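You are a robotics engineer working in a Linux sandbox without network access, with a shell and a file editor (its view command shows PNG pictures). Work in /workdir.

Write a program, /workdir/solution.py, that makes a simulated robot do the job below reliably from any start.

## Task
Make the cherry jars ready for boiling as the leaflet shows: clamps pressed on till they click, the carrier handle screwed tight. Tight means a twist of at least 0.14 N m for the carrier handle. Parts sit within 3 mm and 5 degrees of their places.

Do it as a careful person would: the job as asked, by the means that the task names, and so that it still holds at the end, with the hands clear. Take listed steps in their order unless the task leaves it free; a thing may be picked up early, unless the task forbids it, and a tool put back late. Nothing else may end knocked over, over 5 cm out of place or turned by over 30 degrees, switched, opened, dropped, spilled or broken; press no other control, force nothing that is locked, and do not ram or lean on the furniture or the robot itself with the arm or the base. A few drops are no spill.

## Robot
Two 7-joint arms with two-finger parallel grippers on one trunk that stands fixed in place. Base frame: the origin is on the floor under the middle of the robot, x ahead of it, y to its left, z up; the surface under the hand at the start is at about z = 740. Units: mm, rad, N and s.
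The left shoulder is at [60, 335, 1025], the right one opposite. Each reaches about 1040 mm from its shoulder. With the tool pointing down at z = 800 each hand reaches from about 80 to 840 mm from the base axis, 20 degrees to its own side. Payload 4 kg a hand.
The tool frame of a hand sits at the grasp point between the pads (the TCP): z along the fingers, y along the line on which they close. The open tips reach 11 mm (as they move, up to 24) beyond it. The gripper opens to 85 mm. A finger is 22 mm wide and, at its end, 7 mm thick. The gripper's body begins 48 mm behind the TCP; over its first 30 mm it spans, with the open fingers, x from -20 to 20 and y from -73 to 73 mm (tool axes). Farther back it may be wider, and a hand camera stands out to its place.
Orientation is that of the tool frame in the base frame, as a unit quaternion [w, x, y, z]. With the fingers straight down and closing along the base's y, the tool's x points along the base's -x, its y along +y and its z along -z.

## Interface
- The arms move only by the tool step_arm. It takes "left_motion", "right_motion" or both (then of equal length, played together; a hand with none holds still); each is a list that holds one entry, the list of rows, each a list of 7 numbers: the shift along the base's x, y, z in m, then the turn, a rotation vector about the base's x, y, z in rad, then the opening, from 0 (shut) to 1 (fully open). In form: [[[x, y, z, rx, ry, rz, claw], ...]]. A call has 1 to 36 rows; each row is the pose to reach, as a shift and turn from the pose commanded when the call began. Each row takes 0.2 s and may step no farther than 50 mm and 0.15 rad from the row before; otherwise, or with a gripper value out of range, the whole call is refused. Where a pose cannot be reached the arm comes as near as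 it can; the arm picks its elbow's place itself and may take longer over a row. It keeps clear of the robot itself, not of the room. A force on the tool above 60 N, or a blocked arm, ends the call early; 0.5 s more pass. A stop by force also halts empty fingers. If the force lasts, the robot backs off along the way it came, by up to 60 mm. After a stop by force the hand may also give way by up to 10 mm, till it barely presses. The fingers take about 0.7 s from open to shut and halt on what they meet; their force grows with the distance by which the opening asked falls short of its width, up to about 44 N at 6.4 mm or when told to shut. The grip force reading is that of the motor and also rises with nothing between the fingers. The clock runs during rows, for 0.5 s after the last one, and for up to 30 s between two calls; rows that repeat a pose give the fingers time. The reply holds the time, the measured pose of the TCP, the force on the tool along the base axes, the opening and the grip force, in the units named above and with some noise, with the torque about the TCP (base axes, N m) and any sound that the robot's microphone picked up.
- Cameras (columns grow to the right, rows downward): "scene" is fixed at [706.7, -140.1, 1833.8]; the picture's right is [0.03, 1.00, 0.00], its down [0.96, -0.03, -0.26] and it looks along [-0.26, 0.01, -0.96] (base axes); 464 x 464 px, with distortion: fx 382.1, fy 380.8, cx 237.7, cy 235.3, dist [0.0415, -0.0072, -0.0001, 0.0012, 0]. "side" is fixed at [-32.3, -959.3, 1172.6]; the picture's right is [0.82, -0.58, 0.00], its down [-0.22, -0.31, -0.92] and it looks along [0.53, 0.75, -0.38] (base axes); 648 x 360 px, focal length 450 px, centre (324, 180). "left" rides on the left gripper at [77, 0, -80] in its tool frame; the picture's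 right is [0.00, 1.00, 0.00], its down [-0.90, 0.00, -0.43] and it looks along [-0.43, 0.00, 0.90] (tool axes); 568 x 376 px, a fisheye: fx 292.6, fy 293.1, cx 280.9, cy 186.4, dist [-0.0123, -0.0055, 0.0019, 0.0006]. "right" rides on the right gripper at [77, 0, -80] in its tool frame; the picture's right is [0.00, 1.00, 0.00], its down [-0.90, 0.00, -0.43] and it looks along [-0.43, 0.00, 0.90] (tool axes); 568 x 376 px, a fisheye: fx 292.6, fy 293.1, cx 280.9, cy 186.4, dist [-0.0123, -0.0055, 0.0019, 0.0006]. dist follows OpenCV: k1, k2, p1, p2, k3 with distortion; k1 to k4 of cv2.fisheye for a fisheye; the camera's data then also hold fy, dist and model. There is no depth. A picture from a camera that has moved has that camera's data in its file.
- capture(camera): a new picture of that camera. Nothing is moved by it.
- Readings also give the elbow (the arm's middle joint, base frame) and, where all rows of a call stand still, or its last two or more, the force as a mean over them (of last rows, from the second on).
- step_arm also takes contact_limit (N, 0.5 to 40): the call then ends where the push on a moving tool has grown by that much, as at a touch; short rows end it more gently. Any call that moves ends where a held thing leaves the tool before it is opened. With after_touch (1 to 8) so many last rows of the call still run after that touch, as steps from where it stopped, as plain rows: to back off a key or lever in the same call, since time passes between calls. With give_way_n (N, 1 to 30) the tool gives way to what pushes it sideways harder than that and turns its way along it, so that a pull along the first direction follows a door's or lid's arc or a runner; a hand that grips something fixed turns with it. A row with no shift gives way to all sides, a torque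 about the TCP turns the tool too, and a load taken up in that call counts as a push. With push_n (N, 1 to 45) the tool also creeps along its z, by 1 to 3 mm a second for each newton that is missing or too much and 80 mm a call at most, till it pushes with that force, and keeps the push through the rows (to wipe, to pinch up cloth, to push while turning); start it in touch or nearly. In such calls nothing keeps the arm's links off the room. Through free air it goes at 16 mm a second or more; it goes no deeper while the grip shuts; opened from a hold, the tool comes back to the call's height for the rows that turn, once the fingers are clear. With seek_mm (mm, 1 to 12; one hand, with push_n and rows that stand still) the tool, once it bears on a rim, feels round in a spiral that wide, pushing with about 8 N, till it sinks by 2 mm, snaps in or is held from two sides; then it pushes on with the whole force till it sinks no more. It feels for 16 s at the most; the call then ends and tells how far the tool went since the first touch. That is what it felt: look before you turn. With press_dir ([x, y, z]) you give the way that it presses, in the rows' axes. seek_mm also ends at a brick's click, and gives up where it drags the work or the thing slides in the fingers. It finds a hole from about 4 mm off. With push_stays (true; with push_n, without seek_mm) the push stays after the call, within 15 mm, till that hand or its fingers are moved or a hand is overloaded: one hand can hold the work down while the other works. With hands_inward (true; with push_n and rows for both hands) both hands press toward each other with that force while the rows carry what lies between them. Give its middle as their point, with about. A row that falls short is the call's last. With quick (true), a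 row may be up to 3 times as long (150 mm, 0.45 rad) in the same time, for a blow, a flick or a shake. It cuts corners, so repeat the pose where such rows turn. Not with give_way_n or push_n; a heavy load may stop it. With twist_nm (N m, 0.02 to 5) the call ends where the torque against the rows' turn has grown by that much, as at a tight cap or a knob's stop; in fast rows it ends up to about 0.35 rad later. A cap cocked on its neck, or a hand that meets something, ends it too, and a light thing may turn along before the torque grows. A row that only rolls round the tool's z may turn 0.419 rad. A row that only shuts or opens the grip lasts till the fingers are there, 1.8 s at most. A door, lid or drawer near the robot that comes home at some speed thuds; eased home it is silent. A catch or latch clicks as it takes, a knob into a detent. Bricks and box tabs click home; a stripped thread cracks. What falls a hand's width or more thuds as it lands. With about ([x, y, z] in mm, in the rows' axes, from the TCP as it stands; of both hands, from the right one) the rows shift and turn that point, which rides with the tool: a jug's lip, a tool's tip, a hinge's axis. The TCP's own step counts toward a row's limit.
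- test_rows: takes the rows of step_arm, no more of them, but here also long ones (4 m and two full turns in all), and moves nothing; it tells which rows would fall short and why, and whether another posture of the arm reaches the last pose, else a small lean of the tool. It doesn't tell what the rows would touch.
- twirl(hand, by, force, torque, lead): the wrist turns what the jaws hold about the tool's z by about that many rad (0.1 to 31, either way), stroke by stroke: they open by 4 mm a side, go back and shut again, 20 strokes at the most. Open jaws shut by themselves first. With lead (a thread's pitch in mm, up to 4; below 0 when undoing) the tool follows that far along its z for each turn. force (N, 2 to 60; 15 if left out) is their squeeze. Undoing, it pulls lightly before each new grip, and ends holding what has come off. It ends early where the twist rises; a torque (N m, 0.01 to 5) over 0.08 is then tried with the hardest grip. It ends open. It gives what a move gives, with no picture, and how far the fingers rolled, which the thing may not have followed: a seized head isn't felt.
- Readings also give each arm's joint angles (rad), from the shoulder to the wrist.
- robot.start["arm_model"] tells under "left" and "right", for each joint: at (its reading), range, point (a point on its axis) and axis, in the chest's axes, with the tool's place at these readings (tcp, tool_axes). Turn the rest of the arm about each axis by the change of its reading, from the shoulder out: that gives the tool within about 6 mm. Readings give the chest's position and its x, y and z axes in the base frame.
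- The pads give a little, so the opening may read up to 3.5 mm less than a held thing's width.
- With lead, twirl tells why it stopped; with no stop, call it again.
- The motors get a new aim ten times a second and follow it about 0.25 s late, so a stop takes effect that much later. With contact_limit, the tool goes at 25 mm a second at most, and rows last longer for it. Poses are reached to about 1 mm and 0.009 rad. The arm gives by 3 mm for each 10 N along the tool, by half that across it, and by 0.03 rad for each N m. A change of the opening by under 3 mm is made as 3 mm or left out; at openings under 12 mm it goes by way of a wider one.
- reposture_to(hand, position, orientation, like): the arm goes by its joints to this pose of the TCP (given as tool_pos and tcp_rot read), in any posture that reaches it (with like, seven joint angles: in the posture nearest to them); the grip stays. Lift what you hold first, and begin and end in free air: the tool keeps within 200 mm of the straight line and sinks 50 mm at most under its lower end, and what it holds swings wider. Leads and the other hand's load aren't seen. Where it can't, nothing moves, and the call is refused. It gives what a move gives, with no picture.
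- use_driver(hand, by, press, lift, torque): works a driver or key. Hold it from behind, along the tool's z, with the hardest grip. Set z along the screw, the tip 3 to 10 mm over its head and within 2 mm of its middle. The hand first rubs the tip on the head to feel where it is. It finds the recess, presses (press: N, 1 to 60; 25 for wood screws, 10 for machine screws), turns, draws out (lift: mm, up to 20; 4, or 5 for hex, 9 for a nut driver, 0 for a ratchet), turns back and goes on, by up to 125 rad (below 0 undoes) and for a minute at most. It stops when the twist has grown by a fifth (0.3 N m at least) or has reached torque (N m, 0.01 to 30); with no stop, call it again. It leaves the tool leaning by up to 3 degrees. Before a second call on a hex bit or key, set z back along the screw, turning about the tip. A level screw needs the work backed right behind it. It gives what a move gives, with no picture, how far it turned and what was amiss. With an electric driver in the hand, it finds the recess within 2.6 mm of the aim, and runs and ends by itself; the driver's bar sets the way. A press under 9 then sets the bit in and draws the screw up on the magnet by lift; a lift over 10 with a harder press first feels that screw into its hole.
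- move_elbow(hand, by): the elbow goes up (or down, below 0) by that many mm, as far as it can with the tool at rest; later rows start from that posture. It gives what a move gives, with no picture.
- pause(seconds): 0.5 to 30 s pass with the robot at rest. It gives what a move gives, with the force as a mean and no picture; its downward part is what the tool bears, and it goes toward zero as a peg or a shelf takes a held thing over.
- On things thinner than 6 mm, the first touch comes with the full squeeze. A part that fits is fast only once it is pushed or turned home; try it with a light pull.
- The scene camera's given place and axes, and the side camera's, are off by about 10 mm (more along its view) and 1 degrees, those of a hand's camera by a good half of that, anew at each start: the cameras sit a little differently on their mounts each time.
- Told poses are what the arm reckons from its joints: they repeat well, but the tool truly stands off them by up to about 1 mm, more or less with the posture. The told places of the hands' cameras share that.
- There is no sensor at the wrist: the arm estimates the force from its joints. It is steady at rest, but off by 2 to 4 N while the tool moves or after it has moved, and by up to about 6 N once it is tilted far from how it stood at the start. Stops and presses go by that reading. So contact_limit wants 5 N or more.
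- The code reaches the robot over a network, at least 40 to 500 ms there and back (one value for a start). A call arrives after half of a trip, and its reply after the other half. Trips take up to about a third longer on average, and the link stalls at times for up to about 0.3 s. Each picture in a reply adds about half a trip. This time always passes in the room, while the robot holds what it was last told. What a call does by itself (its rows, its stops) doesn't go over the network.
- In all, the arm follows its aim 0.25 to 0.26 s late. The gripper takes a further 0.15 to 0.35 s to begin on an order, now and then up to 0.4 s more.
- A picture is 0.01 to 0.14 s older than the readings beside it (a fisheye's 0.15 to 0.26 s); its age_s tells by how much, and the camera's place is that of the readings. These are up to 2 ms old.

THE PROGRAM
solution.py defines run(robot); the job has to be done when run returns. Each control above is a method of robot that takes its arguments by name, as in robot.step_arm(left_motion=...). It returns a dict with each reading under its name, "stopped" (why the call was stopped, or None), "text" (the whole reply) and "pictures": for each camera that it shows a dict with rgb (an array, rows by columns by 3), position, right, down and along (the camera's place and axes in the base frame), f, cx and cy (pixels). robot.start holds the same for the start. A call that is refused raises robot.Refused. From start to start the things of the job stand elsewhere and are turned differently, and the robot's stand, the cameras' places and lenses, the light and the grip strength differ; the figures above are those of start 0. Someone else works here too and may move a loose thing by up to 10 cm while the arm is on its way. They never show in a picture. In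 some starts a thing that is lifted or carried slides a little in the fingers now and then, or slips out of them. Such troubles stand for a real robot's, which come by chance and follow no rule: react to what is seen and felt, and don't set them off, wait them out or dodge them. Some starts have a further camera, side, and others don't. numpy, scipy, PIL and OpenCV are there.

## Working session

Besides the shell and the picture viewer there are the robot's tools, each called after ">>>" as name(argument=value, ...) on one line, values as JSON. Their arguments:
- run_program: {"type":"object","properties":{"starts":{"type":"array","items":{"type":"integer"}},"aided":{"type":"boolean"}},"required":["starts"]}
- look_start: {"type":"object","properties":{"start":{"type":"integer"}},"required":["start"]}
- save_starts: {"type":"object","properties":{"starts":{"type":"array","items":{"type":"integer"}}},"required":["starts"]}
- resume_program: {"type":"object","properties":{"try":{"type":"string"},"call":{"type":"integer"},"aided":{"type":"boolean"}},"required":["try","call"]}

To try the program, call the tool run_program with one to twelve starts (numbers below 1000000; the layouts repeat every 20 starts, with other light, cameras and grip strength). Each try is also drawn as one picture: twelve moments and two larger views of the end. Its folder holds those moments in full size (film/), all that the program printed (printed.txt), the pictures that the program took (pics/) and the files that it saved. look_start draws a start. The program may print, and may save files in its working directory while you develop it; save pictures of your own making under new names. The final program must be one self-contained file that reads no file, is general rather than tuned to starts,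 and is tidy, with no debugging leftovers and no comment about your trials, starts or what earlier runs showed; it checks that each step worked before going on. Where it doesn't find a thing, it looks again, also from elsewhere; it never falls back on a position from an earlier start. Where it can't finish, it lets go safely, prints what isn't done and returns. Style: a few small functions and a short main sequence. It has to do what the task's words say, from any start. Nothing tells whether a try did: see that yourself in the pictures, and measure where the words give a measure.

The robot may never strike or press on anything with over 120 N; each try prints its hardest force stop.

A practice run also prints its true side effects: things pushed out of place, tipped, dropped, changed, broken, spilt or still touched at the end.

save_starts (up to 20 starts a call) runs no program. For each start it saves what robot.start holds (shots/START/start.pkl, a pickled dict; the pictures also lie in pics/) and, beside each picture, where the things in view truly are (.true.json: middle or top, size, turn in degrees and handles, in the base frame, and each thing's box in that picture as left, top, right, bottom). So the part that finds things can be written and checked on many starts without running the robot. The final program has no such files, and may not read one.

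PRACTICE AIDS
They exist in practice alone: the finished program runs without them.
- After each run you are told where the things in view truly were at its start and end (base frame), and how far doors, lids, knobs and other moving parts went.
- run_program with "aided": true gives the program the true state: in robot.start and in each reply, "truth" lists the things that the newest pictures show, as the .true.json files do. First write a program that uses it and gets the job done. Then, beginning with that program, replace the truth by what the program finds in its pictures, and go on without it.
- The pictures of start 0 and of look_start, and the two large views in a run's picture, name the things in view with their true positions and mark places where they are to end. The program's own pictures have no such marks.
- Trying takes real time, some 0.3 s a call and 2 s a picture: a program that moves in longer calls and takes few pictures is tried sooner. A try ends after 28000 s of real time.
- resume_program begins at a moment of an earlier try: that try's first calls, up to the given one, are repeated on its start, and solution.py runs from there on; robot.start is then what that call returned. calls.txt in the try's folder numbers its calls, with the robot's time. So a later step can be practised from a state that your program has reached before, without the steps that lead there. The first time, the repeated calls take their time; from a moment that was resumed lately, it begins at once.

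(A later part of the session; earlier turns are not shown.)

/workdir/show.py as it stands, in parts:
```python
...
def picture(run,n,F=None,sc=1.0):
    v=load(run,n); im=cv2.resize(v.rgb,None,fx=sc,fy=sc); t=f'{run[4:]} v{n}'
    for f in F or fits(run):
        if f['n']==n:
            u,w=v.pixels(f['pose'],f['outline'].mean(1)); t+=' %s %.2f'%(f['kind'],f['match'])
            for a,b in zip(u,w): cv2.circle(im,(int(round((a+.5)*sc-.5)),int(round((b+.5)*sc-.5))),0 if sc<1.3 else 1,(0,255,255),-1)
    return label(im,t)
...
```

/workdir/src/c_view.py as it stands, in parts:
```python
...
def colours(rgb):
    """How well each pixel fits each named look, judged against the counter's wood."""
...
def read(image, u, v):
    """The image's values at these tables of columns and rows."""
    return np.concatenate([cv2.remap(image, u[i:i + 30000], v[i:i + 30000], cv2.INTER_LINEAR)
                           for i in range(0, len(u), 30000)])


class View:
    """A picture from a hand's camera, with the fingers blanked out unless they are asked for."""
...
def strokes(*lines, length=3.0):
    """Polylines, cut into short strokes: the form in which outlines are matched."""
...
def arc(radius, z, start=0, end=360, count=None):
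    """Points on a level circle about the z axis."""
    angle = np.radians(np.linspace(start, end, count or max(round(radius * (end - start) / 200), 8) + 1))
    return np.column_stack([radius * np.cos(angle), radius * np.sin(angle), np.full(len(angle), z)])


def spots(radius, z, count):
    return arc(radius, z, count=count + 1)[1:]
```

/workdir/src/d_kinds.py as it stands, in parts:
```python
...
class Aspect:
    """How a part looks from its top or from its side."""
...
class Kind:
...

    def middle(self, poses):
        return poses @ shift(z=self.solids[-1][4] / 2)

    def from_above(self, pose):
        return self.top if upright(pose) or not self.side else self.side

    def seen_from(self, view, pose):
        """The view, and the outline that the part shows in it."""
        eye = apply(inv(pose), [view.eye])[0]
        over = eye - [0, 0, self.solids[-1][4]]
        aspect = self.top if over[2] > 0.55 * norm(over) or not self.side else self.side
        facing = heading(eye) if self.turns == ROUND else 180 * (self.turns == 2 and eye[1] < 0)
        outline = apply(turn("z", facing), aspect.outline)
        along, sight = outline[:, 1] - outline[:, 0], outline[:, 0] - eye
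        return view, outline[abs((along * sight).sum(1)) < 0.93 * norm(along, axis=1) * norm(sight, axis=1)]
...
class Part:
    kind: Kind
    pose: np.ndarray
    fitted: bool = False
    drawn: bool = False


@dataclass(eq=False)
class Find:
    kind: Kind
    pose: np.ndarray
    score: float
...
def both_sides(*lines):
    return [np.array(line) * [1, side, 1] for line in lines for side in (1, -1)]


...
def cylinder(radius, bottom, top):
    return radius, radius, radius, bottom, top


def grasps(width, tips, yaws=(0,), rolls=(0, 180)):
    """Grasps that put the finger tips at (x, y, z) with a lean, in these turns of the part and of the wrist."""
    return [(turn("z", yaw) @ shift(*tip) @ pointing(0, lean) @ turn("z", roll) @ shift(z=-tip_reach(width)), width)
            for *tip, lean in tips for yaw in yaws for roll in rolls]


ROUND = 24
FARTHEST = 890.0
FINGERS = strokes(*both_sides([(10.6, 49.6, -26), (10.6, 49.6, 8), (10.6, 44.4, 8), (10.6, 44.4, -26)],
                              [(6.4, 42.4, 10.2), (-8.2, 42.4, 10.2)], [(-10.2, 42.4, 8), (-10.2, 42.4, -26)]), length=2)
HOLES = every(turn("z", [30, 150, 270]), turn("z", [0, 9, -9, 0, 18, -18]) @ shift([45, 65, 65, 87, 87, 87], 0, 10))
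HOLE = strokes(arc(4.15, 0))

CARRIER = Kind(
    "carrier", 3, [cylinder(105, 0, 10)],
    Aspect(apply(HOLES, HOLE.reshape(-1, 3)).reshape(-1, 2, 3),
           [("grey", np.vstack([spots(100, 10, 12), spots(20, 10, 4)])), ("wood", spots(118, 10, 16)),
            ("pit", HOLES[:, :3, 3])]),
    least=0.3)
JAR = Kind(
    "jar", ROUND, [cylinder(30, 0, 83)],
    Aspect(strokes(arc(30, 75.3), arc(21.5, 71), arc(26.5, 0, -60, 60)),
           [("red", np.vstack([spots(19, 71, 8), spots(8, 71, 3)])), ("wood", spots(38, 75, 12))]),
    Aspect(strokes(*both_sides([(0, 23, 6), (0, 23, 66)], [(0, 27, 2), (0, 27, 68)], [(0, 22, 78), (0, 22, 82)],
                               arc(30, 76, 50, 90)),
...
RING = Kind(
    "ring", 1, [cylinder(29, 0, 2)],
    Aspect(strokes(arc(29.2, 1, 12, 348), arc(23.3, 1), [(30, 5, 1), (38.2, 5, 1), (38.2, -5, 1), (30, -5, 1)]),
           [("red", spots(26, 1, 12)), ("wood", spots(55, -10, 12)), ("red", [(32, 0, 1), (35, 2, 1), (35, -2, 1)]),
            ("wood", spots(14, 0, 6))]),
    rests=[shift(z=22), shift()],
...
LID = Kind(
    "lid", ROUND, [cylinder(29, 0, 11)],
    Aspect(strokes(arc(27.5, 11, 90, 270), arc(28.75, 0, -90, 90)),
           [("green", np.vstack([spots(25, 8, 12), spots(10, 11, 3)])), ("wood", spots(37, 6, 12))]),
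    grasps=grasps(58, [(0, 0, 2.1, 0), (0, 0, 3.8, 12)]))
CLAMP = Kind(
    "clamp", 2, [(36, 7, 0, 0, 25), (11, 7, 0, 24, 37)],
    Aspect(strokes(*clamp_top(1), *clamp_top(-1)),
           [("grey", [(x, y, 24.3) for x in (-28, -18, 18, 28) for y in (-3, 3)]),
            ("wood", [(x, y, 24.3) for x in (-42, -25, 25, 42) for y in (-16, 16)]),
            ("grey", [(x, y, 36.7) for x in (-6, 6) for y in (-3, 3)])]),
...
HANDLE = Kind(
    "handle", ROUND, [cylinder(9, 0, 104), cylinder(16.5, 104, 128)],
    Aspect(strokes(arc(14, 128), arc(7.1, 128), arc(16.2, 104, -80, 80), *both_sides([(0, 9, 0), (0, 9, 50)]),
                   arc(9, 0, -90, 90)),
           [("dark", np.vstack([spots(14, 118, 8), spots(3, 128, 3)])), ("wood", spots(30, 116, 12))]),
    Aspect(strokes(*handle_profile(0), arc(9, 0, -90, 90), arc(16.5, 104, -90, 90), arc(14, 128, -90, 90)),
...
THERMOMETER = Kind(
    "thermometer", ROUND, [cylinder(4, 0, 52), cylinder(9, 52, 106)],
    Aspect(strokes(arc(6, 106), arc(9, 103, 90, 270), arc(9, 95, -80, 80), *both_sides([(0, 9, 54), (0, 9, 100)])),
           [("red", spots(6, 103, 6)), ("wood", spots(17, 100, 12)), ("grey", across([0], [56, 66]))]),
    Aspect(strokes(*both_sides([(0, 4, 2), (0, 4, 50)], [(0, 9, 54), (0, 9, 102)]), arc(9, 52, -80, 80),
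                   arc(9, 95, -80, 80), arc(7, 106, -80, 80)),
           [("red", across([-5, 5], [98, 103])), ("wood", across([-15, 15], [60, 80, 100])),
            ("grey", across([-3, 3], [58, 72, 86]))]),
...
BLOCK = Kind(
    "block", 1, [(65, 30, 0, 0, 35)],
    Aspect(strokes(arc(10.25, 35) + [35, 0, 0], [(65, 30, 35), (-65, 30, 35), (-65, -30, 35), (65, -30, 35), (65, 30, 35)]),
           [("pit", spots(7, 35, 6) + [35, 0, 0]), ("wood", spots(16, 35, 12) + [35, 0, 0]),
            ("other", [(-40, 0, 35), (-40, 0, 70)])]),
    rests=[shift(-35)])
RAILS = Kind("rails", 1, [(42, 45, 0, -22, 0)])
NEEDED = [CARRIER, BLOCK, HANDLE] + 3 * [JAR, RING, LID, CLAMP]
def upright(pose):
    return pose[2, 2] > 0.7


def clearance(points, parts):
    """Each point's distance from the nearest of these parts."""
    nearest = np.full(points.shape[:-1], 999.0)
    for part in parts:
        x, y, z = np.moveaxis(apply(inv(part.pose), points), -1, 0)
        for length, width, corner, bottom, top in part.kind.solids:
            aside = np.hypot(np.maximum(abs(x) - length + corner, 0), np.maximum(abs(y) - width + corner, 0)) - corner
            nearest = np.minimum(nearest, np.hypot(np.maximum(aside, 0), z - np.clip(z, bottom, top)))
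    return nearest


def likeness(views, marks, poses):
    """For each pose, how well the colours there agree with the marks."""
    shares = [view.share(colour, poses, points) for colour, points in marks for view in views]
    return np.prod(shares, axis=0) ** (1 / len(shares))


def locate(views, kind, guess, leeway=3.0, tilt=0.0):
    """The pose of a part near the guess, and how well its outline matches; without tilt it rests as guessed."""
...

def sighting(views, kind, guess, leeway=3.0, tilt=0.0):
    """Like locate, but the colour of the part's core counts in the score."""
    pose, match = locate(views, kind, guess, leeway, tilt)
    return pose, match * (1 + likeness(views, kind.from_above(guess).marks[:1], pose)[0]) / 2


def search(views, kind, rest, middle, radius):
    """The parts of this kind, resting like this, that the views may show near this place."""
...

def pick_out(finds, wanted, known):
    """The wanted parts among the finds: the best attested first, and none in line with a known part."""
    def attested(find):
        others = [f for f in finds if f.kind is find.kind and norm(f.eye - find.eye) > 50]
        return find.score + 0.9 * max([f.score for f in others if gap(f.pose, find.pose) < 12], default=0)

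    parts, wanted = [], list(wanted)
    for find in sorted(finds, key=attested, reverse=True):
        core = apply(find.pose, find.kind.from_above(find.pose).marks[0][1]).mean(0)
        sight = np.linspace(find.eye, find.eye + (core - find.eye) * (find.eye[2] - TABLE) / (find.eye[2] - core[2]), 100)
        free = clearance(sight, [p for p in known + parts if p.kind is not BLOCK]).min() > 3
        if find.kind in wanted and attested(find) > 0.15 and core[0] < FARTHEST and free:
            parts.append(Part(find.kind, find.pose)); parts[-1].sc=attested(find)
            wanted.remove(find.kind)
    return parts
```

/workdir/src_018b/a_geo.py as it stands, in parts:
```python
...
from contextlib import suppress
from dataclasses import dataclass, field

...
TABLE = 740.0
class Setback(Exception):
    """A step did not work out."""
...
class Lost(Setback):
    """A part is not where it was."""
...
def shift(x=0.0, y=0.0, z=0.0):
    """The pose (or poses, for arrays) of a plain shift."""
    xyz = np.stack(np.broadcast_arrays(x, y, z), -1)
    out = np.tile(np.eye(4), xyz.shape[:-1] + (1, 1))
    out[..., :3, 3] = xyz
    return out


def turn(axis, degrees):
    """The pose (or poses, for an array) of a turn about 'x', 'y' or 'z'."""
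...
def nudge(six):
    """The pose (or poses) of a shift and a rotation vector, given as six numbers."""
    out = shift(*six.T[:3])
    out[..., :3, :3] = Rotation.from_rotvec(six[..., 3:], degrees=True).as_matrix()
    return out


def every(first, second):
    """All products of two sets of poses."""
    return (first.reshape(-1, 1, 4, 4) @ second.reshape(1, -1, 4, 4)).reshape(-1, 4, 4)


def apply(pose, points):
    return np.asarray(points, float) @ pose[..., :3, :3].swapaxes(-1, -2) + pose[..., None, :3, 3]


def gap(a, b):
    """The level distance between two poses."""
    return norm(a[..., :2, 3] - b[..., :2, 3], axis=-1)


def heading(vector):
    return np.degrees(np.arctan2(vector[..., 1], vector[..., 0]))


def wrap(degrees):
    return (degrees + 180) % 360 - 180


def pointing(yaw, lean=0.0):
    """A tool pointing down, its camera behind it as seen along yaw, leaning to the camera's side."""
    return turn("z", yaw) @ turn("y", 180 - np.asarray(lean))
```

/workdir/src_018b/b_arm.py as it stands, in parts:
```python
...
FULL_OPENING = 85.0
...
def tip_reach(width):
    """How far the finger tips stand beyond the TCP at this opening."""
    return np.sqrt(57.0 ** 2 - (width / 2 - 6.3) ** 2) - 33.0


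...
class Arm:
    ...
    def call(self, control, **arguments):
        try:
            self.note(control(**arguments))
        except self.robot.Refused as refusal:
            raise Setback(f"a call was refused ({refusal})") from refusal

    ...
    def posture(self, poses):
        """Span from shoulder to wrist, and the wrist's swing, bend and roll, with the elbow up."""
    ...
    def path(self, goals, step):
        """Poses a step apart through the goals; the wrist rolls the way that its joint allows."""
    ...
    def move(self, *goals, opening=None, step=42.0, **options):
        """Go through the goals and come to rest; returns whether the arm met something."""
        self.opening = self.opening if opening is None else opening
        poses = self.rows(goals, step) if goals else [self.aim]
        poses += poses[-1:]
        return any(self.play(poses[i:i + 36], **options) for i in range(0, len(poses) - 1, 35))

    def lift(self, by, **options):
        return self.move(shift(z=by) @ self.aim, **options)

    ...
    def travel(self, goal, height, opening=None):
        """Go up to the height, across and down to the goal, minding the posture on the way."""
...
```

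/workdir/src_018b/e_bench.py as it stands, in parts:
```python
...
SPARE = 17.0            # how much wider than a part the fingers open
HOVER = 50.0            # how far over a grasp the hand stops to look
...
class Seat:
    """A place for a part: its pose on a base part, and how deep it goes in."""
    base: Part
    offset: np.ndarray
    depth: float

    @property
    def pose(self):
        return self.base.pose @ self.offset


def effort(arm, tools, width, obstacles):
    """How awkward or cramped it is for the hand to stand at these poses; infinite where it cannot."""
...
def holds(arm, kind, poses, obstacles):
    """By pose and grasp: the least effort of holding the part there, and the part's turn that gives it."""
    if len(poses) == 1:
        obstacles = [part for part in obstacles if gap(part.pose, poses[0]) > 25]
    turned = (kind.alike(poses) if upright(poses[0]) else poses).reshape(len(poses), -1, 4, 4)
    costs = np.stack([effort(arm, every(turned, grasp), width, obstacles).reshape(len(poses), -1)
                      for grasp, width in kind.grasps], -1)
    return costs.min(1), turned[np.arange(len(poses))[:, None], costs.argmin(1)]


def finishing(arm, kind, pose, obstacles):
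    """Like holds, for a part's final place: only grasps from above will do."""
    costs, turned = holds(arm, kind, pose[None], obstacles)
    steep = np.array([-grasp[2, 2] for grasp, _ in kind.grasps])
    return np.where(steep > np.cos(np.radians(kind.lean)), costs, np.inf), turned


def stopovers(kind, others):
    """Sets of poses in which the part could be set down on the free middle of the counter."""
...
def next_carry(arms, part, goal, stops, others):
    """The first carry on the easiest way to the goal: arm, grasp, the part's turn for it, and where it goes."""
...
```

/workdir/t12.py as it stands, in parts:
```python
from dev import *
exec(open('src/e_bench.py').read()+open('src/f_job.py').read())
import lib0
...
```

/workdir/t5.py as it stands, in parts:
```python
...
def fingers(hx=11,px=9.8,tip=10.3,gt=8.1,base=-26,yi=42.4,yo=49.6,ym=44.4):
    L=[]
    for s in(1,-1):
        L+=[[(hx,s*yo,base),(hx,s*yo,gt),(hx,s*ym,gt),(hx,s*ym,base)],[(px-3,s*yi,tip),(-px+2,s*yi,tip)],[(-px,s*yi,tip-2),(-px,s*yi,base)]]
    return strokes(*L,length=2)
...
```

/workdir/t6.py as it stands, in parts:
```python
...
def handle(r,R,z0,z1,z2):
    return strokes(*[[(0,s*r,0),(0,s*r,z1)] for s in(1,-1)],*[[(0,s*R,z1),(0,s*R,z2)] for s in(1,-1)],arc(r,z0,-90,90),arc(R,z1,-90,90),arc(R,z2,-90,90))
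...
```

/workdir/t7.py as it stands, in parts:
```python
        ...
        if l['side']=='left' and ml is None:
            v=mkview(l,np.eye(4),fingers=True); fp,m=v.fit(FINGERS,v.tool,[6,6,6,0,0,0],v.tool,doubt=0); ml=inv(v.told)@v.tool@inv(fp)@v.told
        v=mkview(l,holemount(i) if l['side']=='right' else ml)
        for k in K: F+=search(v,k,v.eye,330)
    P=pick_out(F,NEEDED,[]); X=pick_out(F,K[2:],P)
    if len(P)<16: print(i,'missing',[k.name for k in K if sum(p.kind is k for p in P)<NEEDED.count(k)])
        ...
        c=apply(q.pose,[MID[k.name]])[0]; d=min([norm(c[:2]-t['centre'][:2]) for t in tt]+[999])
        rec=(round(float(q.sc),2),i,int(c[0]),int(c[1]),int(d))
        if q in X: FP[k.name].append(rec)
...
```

View /workdir/v/a.png

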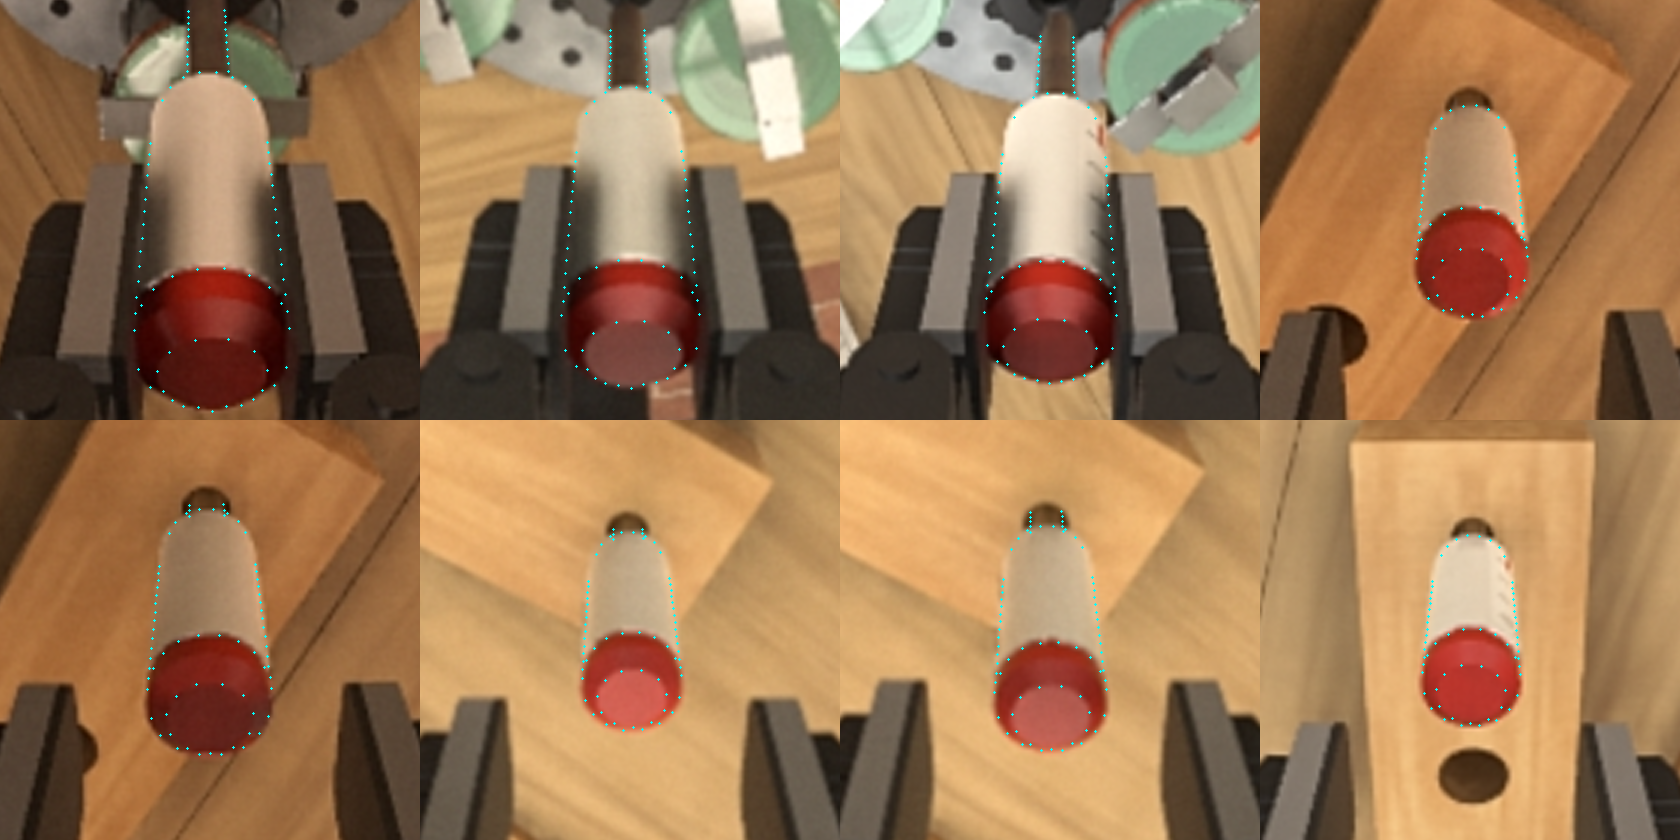

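```bash
cd /workdir && python - <<'E'
p='src/d_kinds.py'; s=open(p).read()
s=s.replace('''    Aspect(strokes(arc(6, 106), arc(9, 103, 90, 270), arc(9, 95, -80, 80), *both_sides([(0, 9, 54), (0, 9, 100)])),
''','''    Aspect(strokes(arc(6.3, 106), arc(8.7, 103.3, 90, 270), *THERMOMETER_SIDE),
''')
s=s.replace('''    Aspect(strokes(*both_sides([(0, 4, 2), (0, 4, 50)], [(0, 9, 54), (0, 9, 102)]), arc(9, 52, -80, 80),
                   arc(9, 95, -80, 80), arc(7, 106, -80, 80)),
''','''    Aspect(strokes(arc(6.3, 106, -80, 80), *THERMOMETER_SIDE),
''')
s=s.replace('''HOLE = strokes(arc(4.15, 0))
''','''HOLE = strokes(arc(4.15, 0))
THERMOMETER_SIDE = [arc(8.7, 97.4, -80, 80), arc(8, 49, -80, 80),
                    *both_sides([(0, 9, 56), (0, 9, 100)], [(0, 3.7, 5), (0, 3.7, 35)])]
''')
s=s.replace('[cylinder(4, 0, 52), cylinder(9, 52, 106)]','[cylinder(4, 0, 49), cylinder(9, 49, 106)]')
s=s.replace('''    def middle(self, poses):
        return poses @ shift(z=self.solids[-1][4] / 2)

    def from_above(self, pose):
        return self.top if upright(pose) or not self.side else self.side
''','''    def from_above(self, pose):
        return self.top if upright(pose) or not self.side else self.side

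    def core(self, pose):
        """The middle of what tells the part from other things."""
        return apply(pose, self.from_above(pose).marks[0][1]).mean(0)

    def span(self, pose):
        """The heights of the part's two ends."""
        return apply(pose, [(0, 0, self.solids[0][3]), (0, 0, self.solids[-1][4])])[:, 2]
''')
s=s.replace('''        core = apply(find.pose, find.kind.from_above(find.pose).marks[0][1]).mean(0)
''','''        core = find.kind.core(find.pose)
''')
s=s.replace('''def pick_out(finds, wanted, known):''','''def triangulate(views, kind, middle, known):
    """The pose of a part near this place as two views show it, also tilted or on top of other things."""
    def attested(pose, match):
        return match * likeness(views, kind.from_above(pose).marks, pose)[0], pose

    for view in views:
        view.colours["wood"] = np.maximum(view.colours["wood"], 0.75)
    finds = [find for rest in every(shift(z=SUPPORTS), np.array(kind.rests[-2:]))
             for find in search(views, kind, rest, middle, 180)
             if all(norm(kind.core(find.pose) - kind.core(part.pose)) > 25 for part in known if part.kind is kind)]
    options = [(0, None)]
    for find in sorted(finds, key=lambda find: -find.score)[:5]:
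        score, pose = attested(*locate(views, kind, locate(views, kind, find.pose, 4, 12)[0], 2, 4))
        options += [(score / 1.15, pose), attested(*locate(views, kind, find.pose))]
    score, pose = max(options, key=lambda option: option[0])
    if score < 0.18:
        raise Lost(f"the {kind.name} is not near where it was")
    return pose


def pick_out(finds, wanted, known, area):''')
s=s.replace('''attested(find) > 0.15 and core[0] < FARTHEST and free:
            parts.append(Part(find.kind, find.pose)); parts[-1].sc=attested(find)
''','''attested(find) > 0.15 and free and inside(core, area):
            parts.append(Part(find.kind, find.pose))
''')
s=s.replace('''FARTHEST = 890.0
''','''REACH = np.array([(150, -800), (890, 450)])
SUPPORTS = [0, 10, 22, 36, 50, 64, 78, 92]
''')
s=s.replace('''def clearance(points''','''def inside(place, area):
    return (area[0] < place[:2]).all() and (place[:2] < area[1]).all()


def clearance(points''')
s=s.replace('''def sighting(views, kind, guess, leeway=3.0, tilt=0.0):''','''def sighting(views, kind, guess, leeway):''').replace('''locate(views, kind, guess, leeway, tilt)
    return pose, match * (1''','''locate(views, kind, guess, leeway)
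    return pose, match * (1''')
open(p,'w').write(s)

p='src/e_bench.py'; s=open(p).read()
s=s.replace('''    if len(poses) == 1:
        obstacles = [part for part in obstacles if gap(part.pose, poses[0]) > 25]
    turned = (kind.alike(poses) if upright(poses[0]) else poses).reshape(len(poses), -1, 4, 4)
''','''    if len(poses) == 1:
        obstacles = [part for part in obstacles if gap(part.pose, poses[0]) > 25
                     and part.kind.span(part.pose).max() > kind.span(poses[0]).min() - 30 * (not upright(poses[0])) + 3]
    turned = (kind.alike(poses) if upright(poses[0]) or len(poses) == 1 else poses).reshape(len(poses), -1, 4, 4)
''')
open(p,'w').write(s)
E
cat > src/f_job.py <<'E'


# ----------------------------------------------------------------- the job

LOOKOUTS = {"left": [(440, 190), (590, 160), (500, -60)],
            "right": [(400, -560), (600, -490), (440, -330), (670, -230), (480, -40)]}
FEELERS = [(0, 0, 0), *spots(1.1, 0, 5), *spots(2.3, 0, 7)]


@dataclass
class Load:
    """A part in a hand: how it is held, and where it came from."""
    part: Part
    grasp: np.ndarray
    width: float
    origin: np.ndarray


class Bench:
    """The two arms and what is known of the parts."""

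    def __init__(self, robot):
        self.robot, self.parts, self.area = robot, [], REACH
        self.right, self.left = self.arms = Arm(robot, "right"), Arm(robot, "left")

    def the(self, kind):
        return next(part for part in self.parts if part.kind is kind)

    def without(self, part):
        """All parts but this one and what is fitted to it."""
        return [p for p in self.parts if p is not part and not (p.fitted and part and part.kind is CARRIER)]

    def headroom(self, arm, goal):
        """The height that clears all parts on the hand's way to the goal."""
        way = np.linspace(arm.pose[:2, 3], goal[:2, 3], 20)
        tops = [part.kind.span(part.pose).max() for part in self.without(arm.load and arm.load.part)
                if norm(way - part.pose[:2, 3], axis=1).min() < 180]
        return max(tops + [TABLE + 40]) + 25

    def go(self, arm, goal, opening=None, hang=30.0):
        """Park the other arm and travel to the goal, so high that what hangs below the hand clears all parts."""
        for other in self.arms:
            if other is not arm and gap(other.pose, other.rest) > 20:
                other.travel(other.rest, self.headroom(other, other.rest) + 50)
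        arm.travel(goal, self.headroom(arm, goal) + hang, opening)

    def view_of(self, arms, part, offset, yaw):
        """Bring one of these hands to where its camera looks down on the part, and take a picture."""
        yaws, leans = (a.ravel() for a in np.meshgrid(np.arange(0, 360, 10), np.arange(-30, 41, 10)))
        tools = shift(*part.pose[:3, 3]) @ pointing(yaws, leans) @ shift(*offset)
        costs = np.array([effort(arm, tools, 70, self.parts) + abs(wrap(yaws - yaw)) / 30 for arm in arms])
        if np.isinf(costs).all():
            raise Lost(f"the {part.kind.name} is out of sight")
        arm = arms[costs.min(1).argmin()]
        self.go(arm, tools[costs.min(0).argmin()], FULL_OPENING, 60)
        return View(arm)

    def survey(self, wanted, known, rests):
        """Look the counter over with both hands until the wanted parts are found, in so many of their rests."""
        finds = []
        for aside, height in ((0, 1030), (45, 1000), (-45, 1000)):
            for arm in (self.left, self.right):
                for x, y in LOOKOUTS[arm.side]:
                    lookout = shift(x - abs(aside), y + aside, height) @ pointing(90 * arm.sign, -10)
                    self.go(arm, lookout, FULL_OPENING, 150)
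                    if not arm.aligned:
                        self.align_camera(arm)
                    view = View(arm)
                    finds += [find for kind in set(wanted) for rest in kind.rests[:rests]
                              for find in search([view], kind, rest, view.eye, 330)]
            parts = pick_out(finds, wanted, known, self.area)
            if len(parts) == len(wanted):
                return parts
        raise Setback("not all parts can be found")

    def take_stock(self):
        self.parts = self.survey(NEEDED, [], 1)
        self.parts += [Part(RAILS, part.pose) for part in self.parts if part.kind is RING]
        self.parts.append(Part(THERMOMETER, self.the(BLOCK).pose @ shift(-40, 0, 5)))
        places = np.array([part.pose[:2, 3] for part in self.parts])
        self.area = np.array([places.min(0) - [70, 110], np.minimum(places.max(0) + 110, REACH[1])])

    def align_camera(self, arm):
        """Find how the camera sits on its mount from where it sees the fingers."""
        view = View(arm, fingers=True)
        seen, match = fit([(view, FINGERS)], view.tool, [6, 6, 6, 0, 0, 0], view.tool, doubt=0)
        if match > 0.45:
            arm.mount, arm.aligned = inv(view.told) @ view.tool @ inv(seen) @ view.told, True

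    def sight_holes(self, carrier, offset, yaw):
        """A view of the carrier, the holes that are clear in it, and their pixels."""
        view = self.view_of([self.right], carrier, offset, yaw)
        self.look(view, carrier, 5)
        fits = [fit([(view, HOLE)], hole, [1, 1, 0, 0, 0, 0], hole) for hole in carrier.pose @ HOLES]
        holes, matches = map(np.array, zip(*fits))
        return view, HOLES[matches > 0.55, :3, 3], np.array(view.pixels(shift(), holes[matches > 0.55, :3, 3]))

    def calibrate(self):
        """Refine the right camera's mount and the carrier's pose from its holes, seen from all round."""
        arm, carrier = self.right, self.the(CARRIER)
        sights = [self.sight_holes(carrier, offset, yaw) for offset, yaw in
                  (((-10, 100, -150), -60), ((60, 0, -210), -130), ((-10, -100, -150), -220), ((0, 0, -130), -300))]
        mount, pose, lens = arm.mount, carrier.pose, inv(sights[0][0].tool) @ sights[0][0].told

        def misses(change):
            arm.mount = inv(lens) @ nudge(change[:6]) @ lens @ mount
            carrier.pose = pose @ shift(*change[6:8]) @ turn("z", change[8])
            pixels = [(view.pixels(carrier.pose, holes) - seen).ravel() for view, holes, seen in sights]
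            return np.concatenate(pixels + [5 * change[:3]])

        best = least_squares(misses, np.zeros(9), loss="soft_l1", f_scale=0.5).x
        if np.percentile(abs(misses(best)), 85) > 0.7:
            arm.mount, carrier.pose = mount, pose
            raise Setback("the views of the carrier do not agree")

    def look(self, view, part, leeway=3.0):
        """Bring the part's pose up to date from a view; what is fitted to the carrier goes with it."""
        kind, core = part.kind, part.kind.core(part.pose)
        pose, score = sighting([view], kind, part.pose, leeway)
        if kind is not CARRIER or score < 0.2:
            finds = search([view], kind, shift(*-core[:2], -TABLE) @ part.pose, core, 160)
            for found in pick_out(finds, [kind], self.without(part), self.area):
                alike = kind.alike(found.pose) if upright(found.pose) else found.pose[None]
                elsewhere, better = sighting([view], kind, alike[(alike[:, :3, 0] @ pose[:3, 0]).argmax()], leeway)
                if better > 1.15 * score:
                    pose, score = elsewhere, better
        if score > kind.least:
            for other in self.parts:
                if kind is CARRIER and other.fitted:
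                    other.pose = pose @ inv(part.pose) @ other.pose
            part.pose = pose
        elif kind is not CARRIER:
            raise Lost(f"the {kind.name} is not where it was")

    def find_again(self, part, yaw):
        """Look for a part from two places over where it was last, then all over the counter."""
        try:
            first = self.view_of(self.arms, part, (0, -50, -190), yaw)
            if part.kind is CARRIER:
                return self.look(first, part)
            second = self.view_of([first.arm], part, (0, 50, -190), yaw)
            part.pose = triangulate([first, second], part.kind, part.pose[:2, 3], self.without(part))
        except Lost:
            part.pose = self.survey([part.kind], self.without(part), 2)[0].pose

    def draw_out(self, ring, grasp):
        """Hook a ring with shut fingers and slide it along its rails till its tab is past their ends."""
        arm = self.right
        hook = shift(z=-4) @ pointing(0, np.degrees(np.arcsin(grasp[0, 2])) / 2) @ shift(z=-tip_reach(0))
        arm.move(ring.pose @ shift(z=20) @ hook, opening=0)
        if arm.move(ring.pose @ hook, step=5, contact_limit=6):
            raise Setback("the fingers do not get into the ring")
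        arm.move(ring.pose @ shift(26) @ hook, ring.pose @ shift(23) @ hook, step=4)
        ring.pose, ring.drawn = ring.pose @ shift(14), True
        arm.lift(30)

    def take(self, arm, part, grasp, width):
        """Grip the part; False if it turns out to lie elsewhere, which calls for a new plan."""
        planned = part.pose
        self.go(arm, shift(z=HOVER) @ part.pose @ grasp, width + SPARE)
        self.look(View(arm), part)
        if gap(part.pose, planned) > 10 or part.pose[:3, 2] @ planned[:3, 2] < 0.97:
            return False
        if part.kind is RING and not part.drawn:
            self.draw_out(part, grasp)
            return False
        planned = part.pose
        arm.move(shift(z=32) @ part.pose @ grasp)
        self.look(View(arm), part, 1.5)
        if gap(part.pose, planned) > 3:
            return False
        if arm.move(part.pose @ grasp, step=5, contact_limit=7) and arm.pose[2, 3] > (part.pose @ grasp)[2, 3] + 3:
            raise Setback(f"the fingers met something on their way to the {part.kind.name}")
        arm.move(opening=0)
        if abs(arm.width - width) > 4:
            raise Setback(f"the fingers did not close on the {part.kind.name}")
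        arm.load = Load(part, grasp, width, part.pose)
        return True

    def carry(self, arm, seat):
        """Carry the load to over the seat; returns the tool's pose in the part's frame, as seen there."""
        part, grasp = arm.load.part, arm.load.grasp
        goal = seat.pose @ grasp
        hang = max((pose @ grasp)[2, 3] - pose[2, 3] for pose in (part.pose, seat.pose)) + 10
        rise = max(self.headroom(arm, goal) + hang - goal[2, 3], seat.depth + 20)
        self.go(arm, shift(z=rise) @ goal, hang=hang)
        view = View(arm)
        guess, spread = view.tool @ inv(grasp), [2, 0.7, 3, 0.7, part.kind.sway, 0.7]
        held, _ = fit([part.kind.seen_from(view, guess)], guess, spread, view.tool, doubt=0.015)
        return inv(held) @ view.tool

    def set_down(self, arm, seat):
        """Carry the load to the seat and lower it in, feeling round if it catches on a rim."""
        part, grasp = arm.load.part, self.carry(arm, seat)
        if seat.base.kind:
            arm.move(shift(z=seat.depth + 20) @ seat.pose @ grasp)
            self.look(View(arm), self.the(CARRIER), 1.5)
        for feeler in FEELERS:
            tool = shift(*feeler) @ seat.pose @ grasp
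            arm.move(shift(z=seat.depth + 4) @ tool)
            arm.move(shift(z=-seat.overrun) @ tool, step=2.5, contact_limit=5)
            if -3 < arm.pose[2, 3] - tool[2, 3] < max(3, seat.depth / 2):
                part.pose = seat.pose
                return
            arm.move(shift(z=seat.depth + 4) @ tool)
        raise Setback(f"the {part.kind.name} does not go into its place")

    def release(self, arm):
        width, arm.load = arm.width, None
        arm.move(opening=min(width + SPARE, FULL_OPENING))
        arm.lift(HOVER)

    def let_go(self):
        """Put back what a hand still holds, note where a part left a hand, and get the hands clear."""
        for arm in self.arms:
            load = arm.load
            if load and abs(arm.width - load.width) < 4 and "left the tool" not in arm.stopped:
                with suppress(Setback):
                    self.set_down(arm, Seat(Part(None, load.origin), shift(), 30))
            if load:
                load.part.pose = shift(*(arm.pose @ inv(load.grasp) - load.part.pose)[:2, 3]) @ load.part.pose
            if gap(arm.pose, arm.rest) > 20:
                self.release(arm)

    def bring(self, part, seat):
        """Take the part to its seat, setting it down on the way as needed; ends with it still held."""
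        for _ in range(9):
            others = self.without(part)
            arm, grasp, part.pose, pose = next_carry(self.arms, part, seat.pose, stopovers(part.kind, others), others)
            if not self.take(arm, part, *grasp):
                continue
            if gap(pose, seat.pose) < 1:
                return self.set_down(arm, replace(seat, offset=inv(seat.base.pose) @ pose))
            self.set_down(arm, Seat(Part(None, pose), shift(), 5))
            self.release(arm)
        raise Setback(f"the {part.kind.name} did not get to its place")

    def press_home(self):
        """Push the held clamp down until it clicks."""
        arm = self.right
        arm.sounds.clear()
        arm.lift(-40, step=2.5, contact_limit=36)
        arm.move(arm.pose)
        self.release(arm)
        if "snap" not in "".join(arm.sounds[-1:]):
            raise Setback("the clamp did not click")

    def screw_tight(self, handle):
        """Take the handle on the stud by its knob, from straight above, and turn it till it is tight."""
        arm, stud = self.right, handle.pose
        self.release(arm)
        tools = every(HANDLE.alike(stud), HANDLE.grasps[0][0])
        tool = tools[(effort(arm, tools, 33, []) + abs(arm.posture(tools)[3] - 180) / 100).argmin()]
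        self.go(arm, shift(z=30) @ tool)
        self.look(View(arm), handle)
        if gap(handle.pose, stud) > 8 or arm.move(tool, step=5, contact_limit=6):
            raise Setback("the handle does not stand on its stud")
        for _ in range(5):
            arm.call(self.robot.twirl, hand="right", by=12, force=25, torque=0.2, lead=1.25)
            if arm.stopped:
                break
        if "torque asked" not in arm.stopped:
            raise Setback(f"the handle did not come tight ({arm.stopped})")
        self.release(arm)

    def check(self, part, seat):
        """See that the part, now let go, sits in its seat."""
        view, kind = View(self.right), part.kind
        self.look(view, self.the(CARRIER), 1.5)
        due = shift(z=-5 * (kind is HANDLE)) @ seat.pose
        spread = [2, 2, 2, 3, 3, 2] if kind is RING else [2, 2, 0, 0, 0, 2 * (kind is CLAMP)]
        part.pose, match = fit([kind.seen_from(view, due)], due, spread, due)
        if match < kind.least or not part.sits_at(due):
            raise Setback(f"the {kind.name} does not sit in its place")

    def install(self, part, seat):
        """Bring the part to its seat, fasten it there and check it."""
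        if part.kind in (CLAMP, HANDLE) or not part.sits_at(seat.pose):
            self.bring(part, seat)
            if part.kind is CLAMP:
                self.press_home()
            elif part.kind is HANDLE:
                self.screw_tight(part)
            else:
                self.release(self.right)
        else:
            self.view_of([self.right], part, (0, 0, -110), 180)
        self.check(part, seat)
        part.fitted = True

    def persist(self, part, step, *details):
        """Do a step on a part; after a setback let go, find the part again and begin the step anew."""
        for attempt in range(6):
            try:
                if attempt:
                    self.let_go()
                    self.find_again(part, 90 + 70 * attempt)
                return step(*details)
            except Setback as setback:
                print(f"Setback: {setback}.")
        raise Setback(f"nothing helped with the {part.kind.name}")


def assembly(carrier, jars):
    """The leaflet's steps, as (kind, seat); jars are the jars in the three cups."""
    for angle in (90, 210, 330):
        yield JAR, Seat(carrier, turn("z", angle) @ shift(64, 0, 10) @ turn("z", -angle), 18)
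    for jar, tab in zip(jars, (90, -90, -90)):
        yield RING, Seat(jar, shift(z=76) @ turn("z", tab), 7)
    for jar in jars:
        yield LID, Seat(jar, shift(z=78), 6)
    for jar in jars:
        yield CLAMP, Seat(jar, shift(z=68), 22)
    yield HANDLE, Seat(carrier, shift(z=19), 7, overrun=4.5)
    yield THERMOMETER, Seat(carrier, shift(z=90), 52)


def handiest_turn(arm, carrier):
    """Of the carrier's three like turns, the one in which the hand reaches all seats most easily."""
    def cost(pose):
        base, jars, total = Part(CARRIER, pose), [], 0
        for kind, seat in assembly(base, jars):
            total += min(finishing(arm, kind, seat.pose, [])[0].min(), 100)
            if kind is JAR:
                jars.append(Part(JAR, seat.pose))
        return total

    return min(CARRIER.alike(carrier.pose), key=cost)


def do_job(bench):
    bench.take_stock()
    carrier, jars = bench.the(CARRIER), []
    bench.persist(carrier, bench.calibrate)
    carrier.pose = handiest_turn(bench.right, carrier)
    for kind, seat in assembly(carrier, jars):
        part = min((p for p in bench.parts if p.kind is kind and not p.fitted), key=lambda p: gap(p.pose, seat.pose))
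        bench.persist(part, bench.install, part, seat)
        if kind is JAR:
            jars.append(part)
    bench.right.lift(40)


def run(robot):
    bench = Bench(robot)
    try:
        do_job(bench)
        print("The jars are ready for boiling.")
    except Setback as setback:
        with suppress(Setback):
            bench.let_go()
        left = [part.kind.name for part in bench.parts if part.kind.grasps and not part.fitted]
        print(f"Given up: {setback}. Not in place: {', '.join(left) or 'everything'}.")
E
python - <<'E'
p='/workdir/src/a_geo.py'; s=open(p).read()
s=s.replace('import dataclass, field','import dataclass, field, replace'); open(p,'w').write(s)
p='/workdir/src/e_bench.py'; s=open(p).read()
s=s.replace('''    depth: float

''','''    depth: float
    overrun: float = 1.5    # how far past it the hand aims, to feel it

'''); open(p,'w').write(s)
p='/workdir/src/d_kinds.py'; s=open(p).read()
s=s.replace('''    drawn: bool = False
''','''    drawn: bool = False

    def sits_at(self, pose):
        off = self.kind.alike(inv(pose) @ self.pose)
        twisted = self.kind.turns < ROUND and abs(heading(off[:, :3, 0])).min() > 5
        return norm(off[0, :3, 3]) < 3 and off[0, 2, 2] > np.cos(np.radians(4)) and not twisted
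'''); open(p,'w').write(s)
E
cat > debug.py <<'E'


# ---- DEBUG ----
import pickle as _pk, time as _tm, traceback as _tb, sys as _sys
cv2.setNumThreads(1)
_D = dict(n=0, t=0, truth=None, last=shift(), log=open('dbg.txt', 'w'), q=open('joints.txt', 'w'))
def _say(*a):
    print('%4.0f' % _D['t'], *a, file=_D['log'], flush=True)
def _f(p): return '(%.1f %.1f %.1f y%.0f t%.0f)' % (*p[:3, 3], heading(p[:3, 0] if abs(p[2, 2]) > .7 else p[:3, 2]), np.degrees(np.arccos(min(abs(p[2, 2]), 1))))
_vi = View.__init__
def _vinit(self, arm, fingers=False):
    _vi(self, arm, fingers); _D['n'] += 1; self.n = _D['n']
    pic = dict(self.lens); pic['rgb'] = cv2.imencode('.png', pic['rgb'])[1]
    _pk.dump(dict(side=arm.side, pic=pic, pose=arm.pose, width=arm.width, mount=arm.mount, t=_D['t'], load=arm.load and arm.load.part.kind.name), open('v%03d.pkl' % self.n, 'wb'))
View.__init__ = _vinit
_vf = fit
def fit(sights, guess, spread, pivot, *a, **k):
    p, m = _vf(sights, guess, spread, pivot, *a, **k)
    fr = _sys._getframe(1); who = fr.f_code.co_name; L = fr.f_locals
    if who == 'locate': who = fr.f_back.f_code.co_name
    if who == 'sighting':
        who = 'look'
        if fr.f_back.f_back.f_locals.get('alike') is not None and gap(p, _D['last']) < 3: return p, m
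        _D['last'] = p
    if who not in ('search', '<listcomp>', 'sight_holes', 'triangulate'):
        kind = L.get('kind') or getattr(L.get('part'), 'kind', None); name = kind.name if kind else '-'
        d = inv(pivot) @ p @ inv(guess) @ pivot
        _say('  v%d' % sights[0][0].n, who, name, _f(p), 'm%.2f' % m, 'd', d[:3, 3].round(1), Rotation.from_matrix(d[:3, :3]).as_rotvec(degrees=True).round(1))
        for v, o in sights: _pk.dump(dict(n=v.n, who=who, kind=name, guess=guess, pose=p, match=m, outline=o), open('fits.pkl', 'ab'))
    return p, m
_tri = triangulate
def triangulate(views, kind, middle, known):
    _pk.dump(dict(ns=[v.n for v in views], kind=kind.name, middle=middle, known=[(p.kind.name, p.pose, p.fitted) for p in known]), open('tri.pkl', 'ab'))
    p = _tri(views, kind, middle, known); S = [kind.seen_from(v, p) for v in views]
    m = np.mean([v.match(o, p[None]) for v, o in S])
    _say('  v%d,%d' % tuple(v.n for v in views), 'tri', kind.name, _f(p), 'm%.2f' % m)
    for v, o in S: _pk.dump(dict(n=v.n, who='tri', kind=kind.name, guess=p, pose=p, match=m, outline=o), open('fits.pkl', 'ab'))
    return p
_an = Arm.note
def _note(self, reply):
    _an(self, reply); _D['t'] = reply['time']; self.reply = dict(reply, stopped=reply.get('stopped'))
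    print('%4.0f' % _D['t'], self.side, _f(self.pose), np.degrees(reply[self.side + '_joint angles']).round(), 'w%.1f' % self.width, np.round(reply[self.side + '_force']), file=_D['q'], flush=True)
    heard = [l for l in reply['text'].split('\n') if 'heard' in l]
    if reply.get('stopped') or heard: _say('   !', self.side, _f(self.pose), 'w%.1f' % self.width, np.round(reply[self.side + '_force']), str(reply['stopped']).replace('the force on the tool changed by as much as was asked', 'touch').replace('stopped in ', '').split(';')[0][:60], *heard)
Arm.note = _note
_uw = Arm.unwind
def _unwind(self, goal): _say('   unwind', self.side, self.joints.round()); _uw(self, goal)
Arm.unwind = _unwind
_am = Arm.move
def _move(self, *goals, **k):
    try: return _am(self, *goals, **k)
    finally:
        g = list(self.path(goals[-1:], 1000))[-1] if goals else self.pose
        q = self.joints.round()
        ang = np.degrees(Rotation.from_matrix((inv(g) @ self.pose)[:3, :3]).magnitude())
        if not self.reply['stopped'] and (norm(g[:3, 3] - self.pose[:3, 3]) > 2.5 or ang > 2) and 'contact_limit' not in k or abs(q[4]) > 120 or q[5] < -10 or q[1] < 2:
            _say('   short', self.side, _f(g), _f(self.pose), 'ang%.0f' % ang, q, np.round(self.posture(g)))
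Arm.move = _move
_ps = Setback.__init__
def _sinit(self, *a): _ps(self, *a); _say('SETBACK', *a)
Setback.__init__ = _sinit
def _wrap(name):
    fn = getattr(Bench, name)
    def w(self, *a, **k):
        _say(name, *[x.side if isinstance(x, Arm) else x.kind.name + _f(x.pose) if isinstance(x, Part) else x.name if isinstance(x, Kind) else 'seat' + _f(x.pose) if isinstance(x, Seat) else '' for x in a])
        r = fn(self, *a, **k)
        if name in ('take', 'set_down'): _say('  ->', r, _f(a[0].pose), 'w%.1f' % a[0].width)
        if name == 'survey':
            for p in r: _say('  ', p.kind.name, _f(p.pose))
        return r
    setattr(Bench, name, w)
for _n in ('survey', 'calibrate', 'take', 'set_down', 'install', 'press_home', 'screw_tight', 'draw_out', 'let_go', 'find_again'):
    if hasattr(Bench, _n): _wrap(_n)
_run = run
def run(robot):
    try: _run(robot)
    except Exception as e:
        _say(_tb.format_exc()); print('FAILED', repr(e)[:150])
    _say('cpu', _tm.process_time())
E
sed -i 's/fp,m=v.fit(FINGERS,v.tool/fp,m=fit([(v,FINGERS)],v.tool/; s/search(v,k,v.eye,330)/search([v],k,k.rests[0],v.eye,330)/; s/pick_out(F,NEEDED,\[\])/pick_out(F,NEEDED,[],REACH)/; s/pick_out(F,K\[2:\],P)/pick_out(F,K[2:],P,REACH)/; s/round(float(q.sc),2)/round(float([f.score+0.9*max([g.score for g in F if g.kind is k and norm(g.eye-f.eye)>50 and gap(g.pose,f.pose)<12],default=0) for f in F if f.pose is q.pose][0]),2)/' t7.py
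./build.sh; nproc; cat t10.py; (OMP_NUM_THREADS=1 timeout 550 python t7.py)
```

```text
1218 solution.py
2
from data import *
import lib0,types,time,sys
exec(''.join(open(f).read() for f in sorted(glob.glob('/workdir/src/[a-e]_*.py'))))
def world(i):
    tr=truth(i); L=log(i) or []; P=[]
    T=lambda n:[t for t in tr if t['name']==n]
    at=lambda t,z=740:shift(*t['centre'][:2],z)
    P+=[Part(CARRIER,at(t)@turn('z',t['yaw'])) for t in T('jar carrier')]
    P+=[Part(JAR,at(t)) for t in T('cherry jar')]+[Part(LID,at(t)) for t in T('glass lid')]
    for t in T('rubber ring'):
        p=at(t,762)@turn('z',t['yaw']-90)@shift(-4.5); P+=[Part(RING,p@shift(14)),Part(RAILS,p)]
    P+=[Part(CLAMP,at(t)@turn('z',t['yaw'])@shift(y=-5.5)@CLAMP.rests[0]) for t in T('spring clamp')]
    th=T('thermometer')[0]; P+=[Part(THERMOMETER,at(th,745)),Part(BLOCK,at(th)@turn('z',th['yaw']+180)@shift(40))]
    t=T('carrier handle')[0]; ax=0
    for l in L:
        if l['tag']=='carrier handle':
            import dev; v=dev.mkview(l,dev.holemount(i)); F=dev.search(v,dev.HANDLE,v.eye,150); ax=heading(-max(F,key=lambda f:f.score).pose[:3,2])
    if not any(l['tag']=='carrier handle' for l in L): ax={8:-110,12:-150}.get(i,90)+0
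    P+=[Part(HANDLE,at(t)@turn('z',ax)@shift(-52)@HANDLE.rests[0])]
    return P
if __name__=='__main__':
  for i in eval(sys.argv[1]):
    rb=types.SimpleNamespace(start=lib0.st(i)); arms=[Arm(rb,'right'),Arm(rb,'left')]; P=world(i); C=P[0]; out=''; t0=time.time()
    B=[p for p in P if p.kind is BLOCK][0]
    def places(c):
        cups=[c@turn('z',a)@shift(64,0,10)@turn('z',-a) for a in (90,210,330)]
        return [(JAR,p) for p in cups]+[(RING,p@shift(z=76)@turn('z',a)) for p,a in zip(cups,(90,-90,-90))]+[(LID,p@shift(z=78)) for p in cups]+[(CLAMP,p@shift(z=67)) for p in cups]+[(HANDLE,c@shift(z=19)),(THERMOMETER,c@shift(z=90))]
    fr=CARRIER.alike(C.pose); cs=[sum(finishing(arms[0],k,p,[])[0].min() for k,p in places(c)) for c in fr]; C.pose=fr[np.argmin(cs)]
    for k,g in places(C.pose):
        cand=[p for p in P if p.kind is k and not p.fitted]
        if not cand: out+=' (no %s)'%k.name; continue
        p=min(cand,key=lambda p:gap(p.pose,C.pose)); O=[q for q in P if q is not p]; out+=' '+k.name[0].upper()
        for n in range(5):
            st=stopovers(k,O)+([(B.pose@shift(35,0,5))[None]] if k is HANDLE else [])
            try: arm,(gr,w),a,b=next_carry(arms,p,g,st,O)
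            except Setback: out+='!!'; break
            lean=lambda q:round(np.degrees(np.arccos(-(q@gr)[2,2])))
            out+=arm.side[0]+(str(lean(a)) if lean(a)>5 else ''); p.pose=b
            if gap(b,g)<1: break
        p.pose=g; p.fitted=True
    print(i,np.round(cs,1),out,'%.1fs'%(time.time()-t0))
0 missing []
1 missing []
2 missing []
3 missing ['ring']
4 missing []
5 missing []
6 missing []
7 missing []
9 missing []
10 missing []
11 missing ['ring']
13 missing []
14 missing []
15 missing ['ring']
16 missing []
17 missing ['ring']
18 missing ['ring']
19 missing []
carrier err [0.6 1. ] median 1.37 worst [(1.01, 7, 488, -299, 0), (1.09, 6, 540, -219, 0), (1.2, 4, 489, -219, 0)] FP []
block err [1.  2.1] median 1.08 worst [(0.45, 7, 669, -500, 1), (0.49, 18, 660, -500, 1), (0.51, 10, 650, -514, 2)] FP []
handle err [0.7 2.8] median 0.58 worst [(0.35, 6, 689, -480, 0), (0.38, 2, 534, -536, 1), (0.39, 7, 322, -517, 0)] FP [(0.23, 13, 192, -189, 519), (0.22, 10, 329, 86, 748), (0.21, 9, 335, 58, 626)]
jar err [1.3 3.8] median 0.74 worst [(0.29, 16, 376, -132, 1), (0.3, 9, 437, 283, 2), (0.38, 10, 718, -66, 0)] FP []
ring err [1.1 2.7] median 0.88 worst [(0.23, 1, 316, -580, 4), (0.25, 0, 356, -623, 1), (0.25, 14, 473, -596, 2)] FP []
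lid err [2.4 4.1] median 1.49 worst [(0.68, 16, 423, 319, 4), (1.25, 11, 316, 255, 3), (1.26, 5, 319, -118, 1)] FP []
clamp err [3.1 6.8] median 0.73 worst [(0.35, 2, 409, 347, 3), (0.38, 13, 372, 281, 3), (0.41, 1, 333, 328, 1)] FP [(0.3, 2, 882, -605, 616), (0.28, 19, 873, -605, 779), (0.2, 11, 434, -488, 445)]
```

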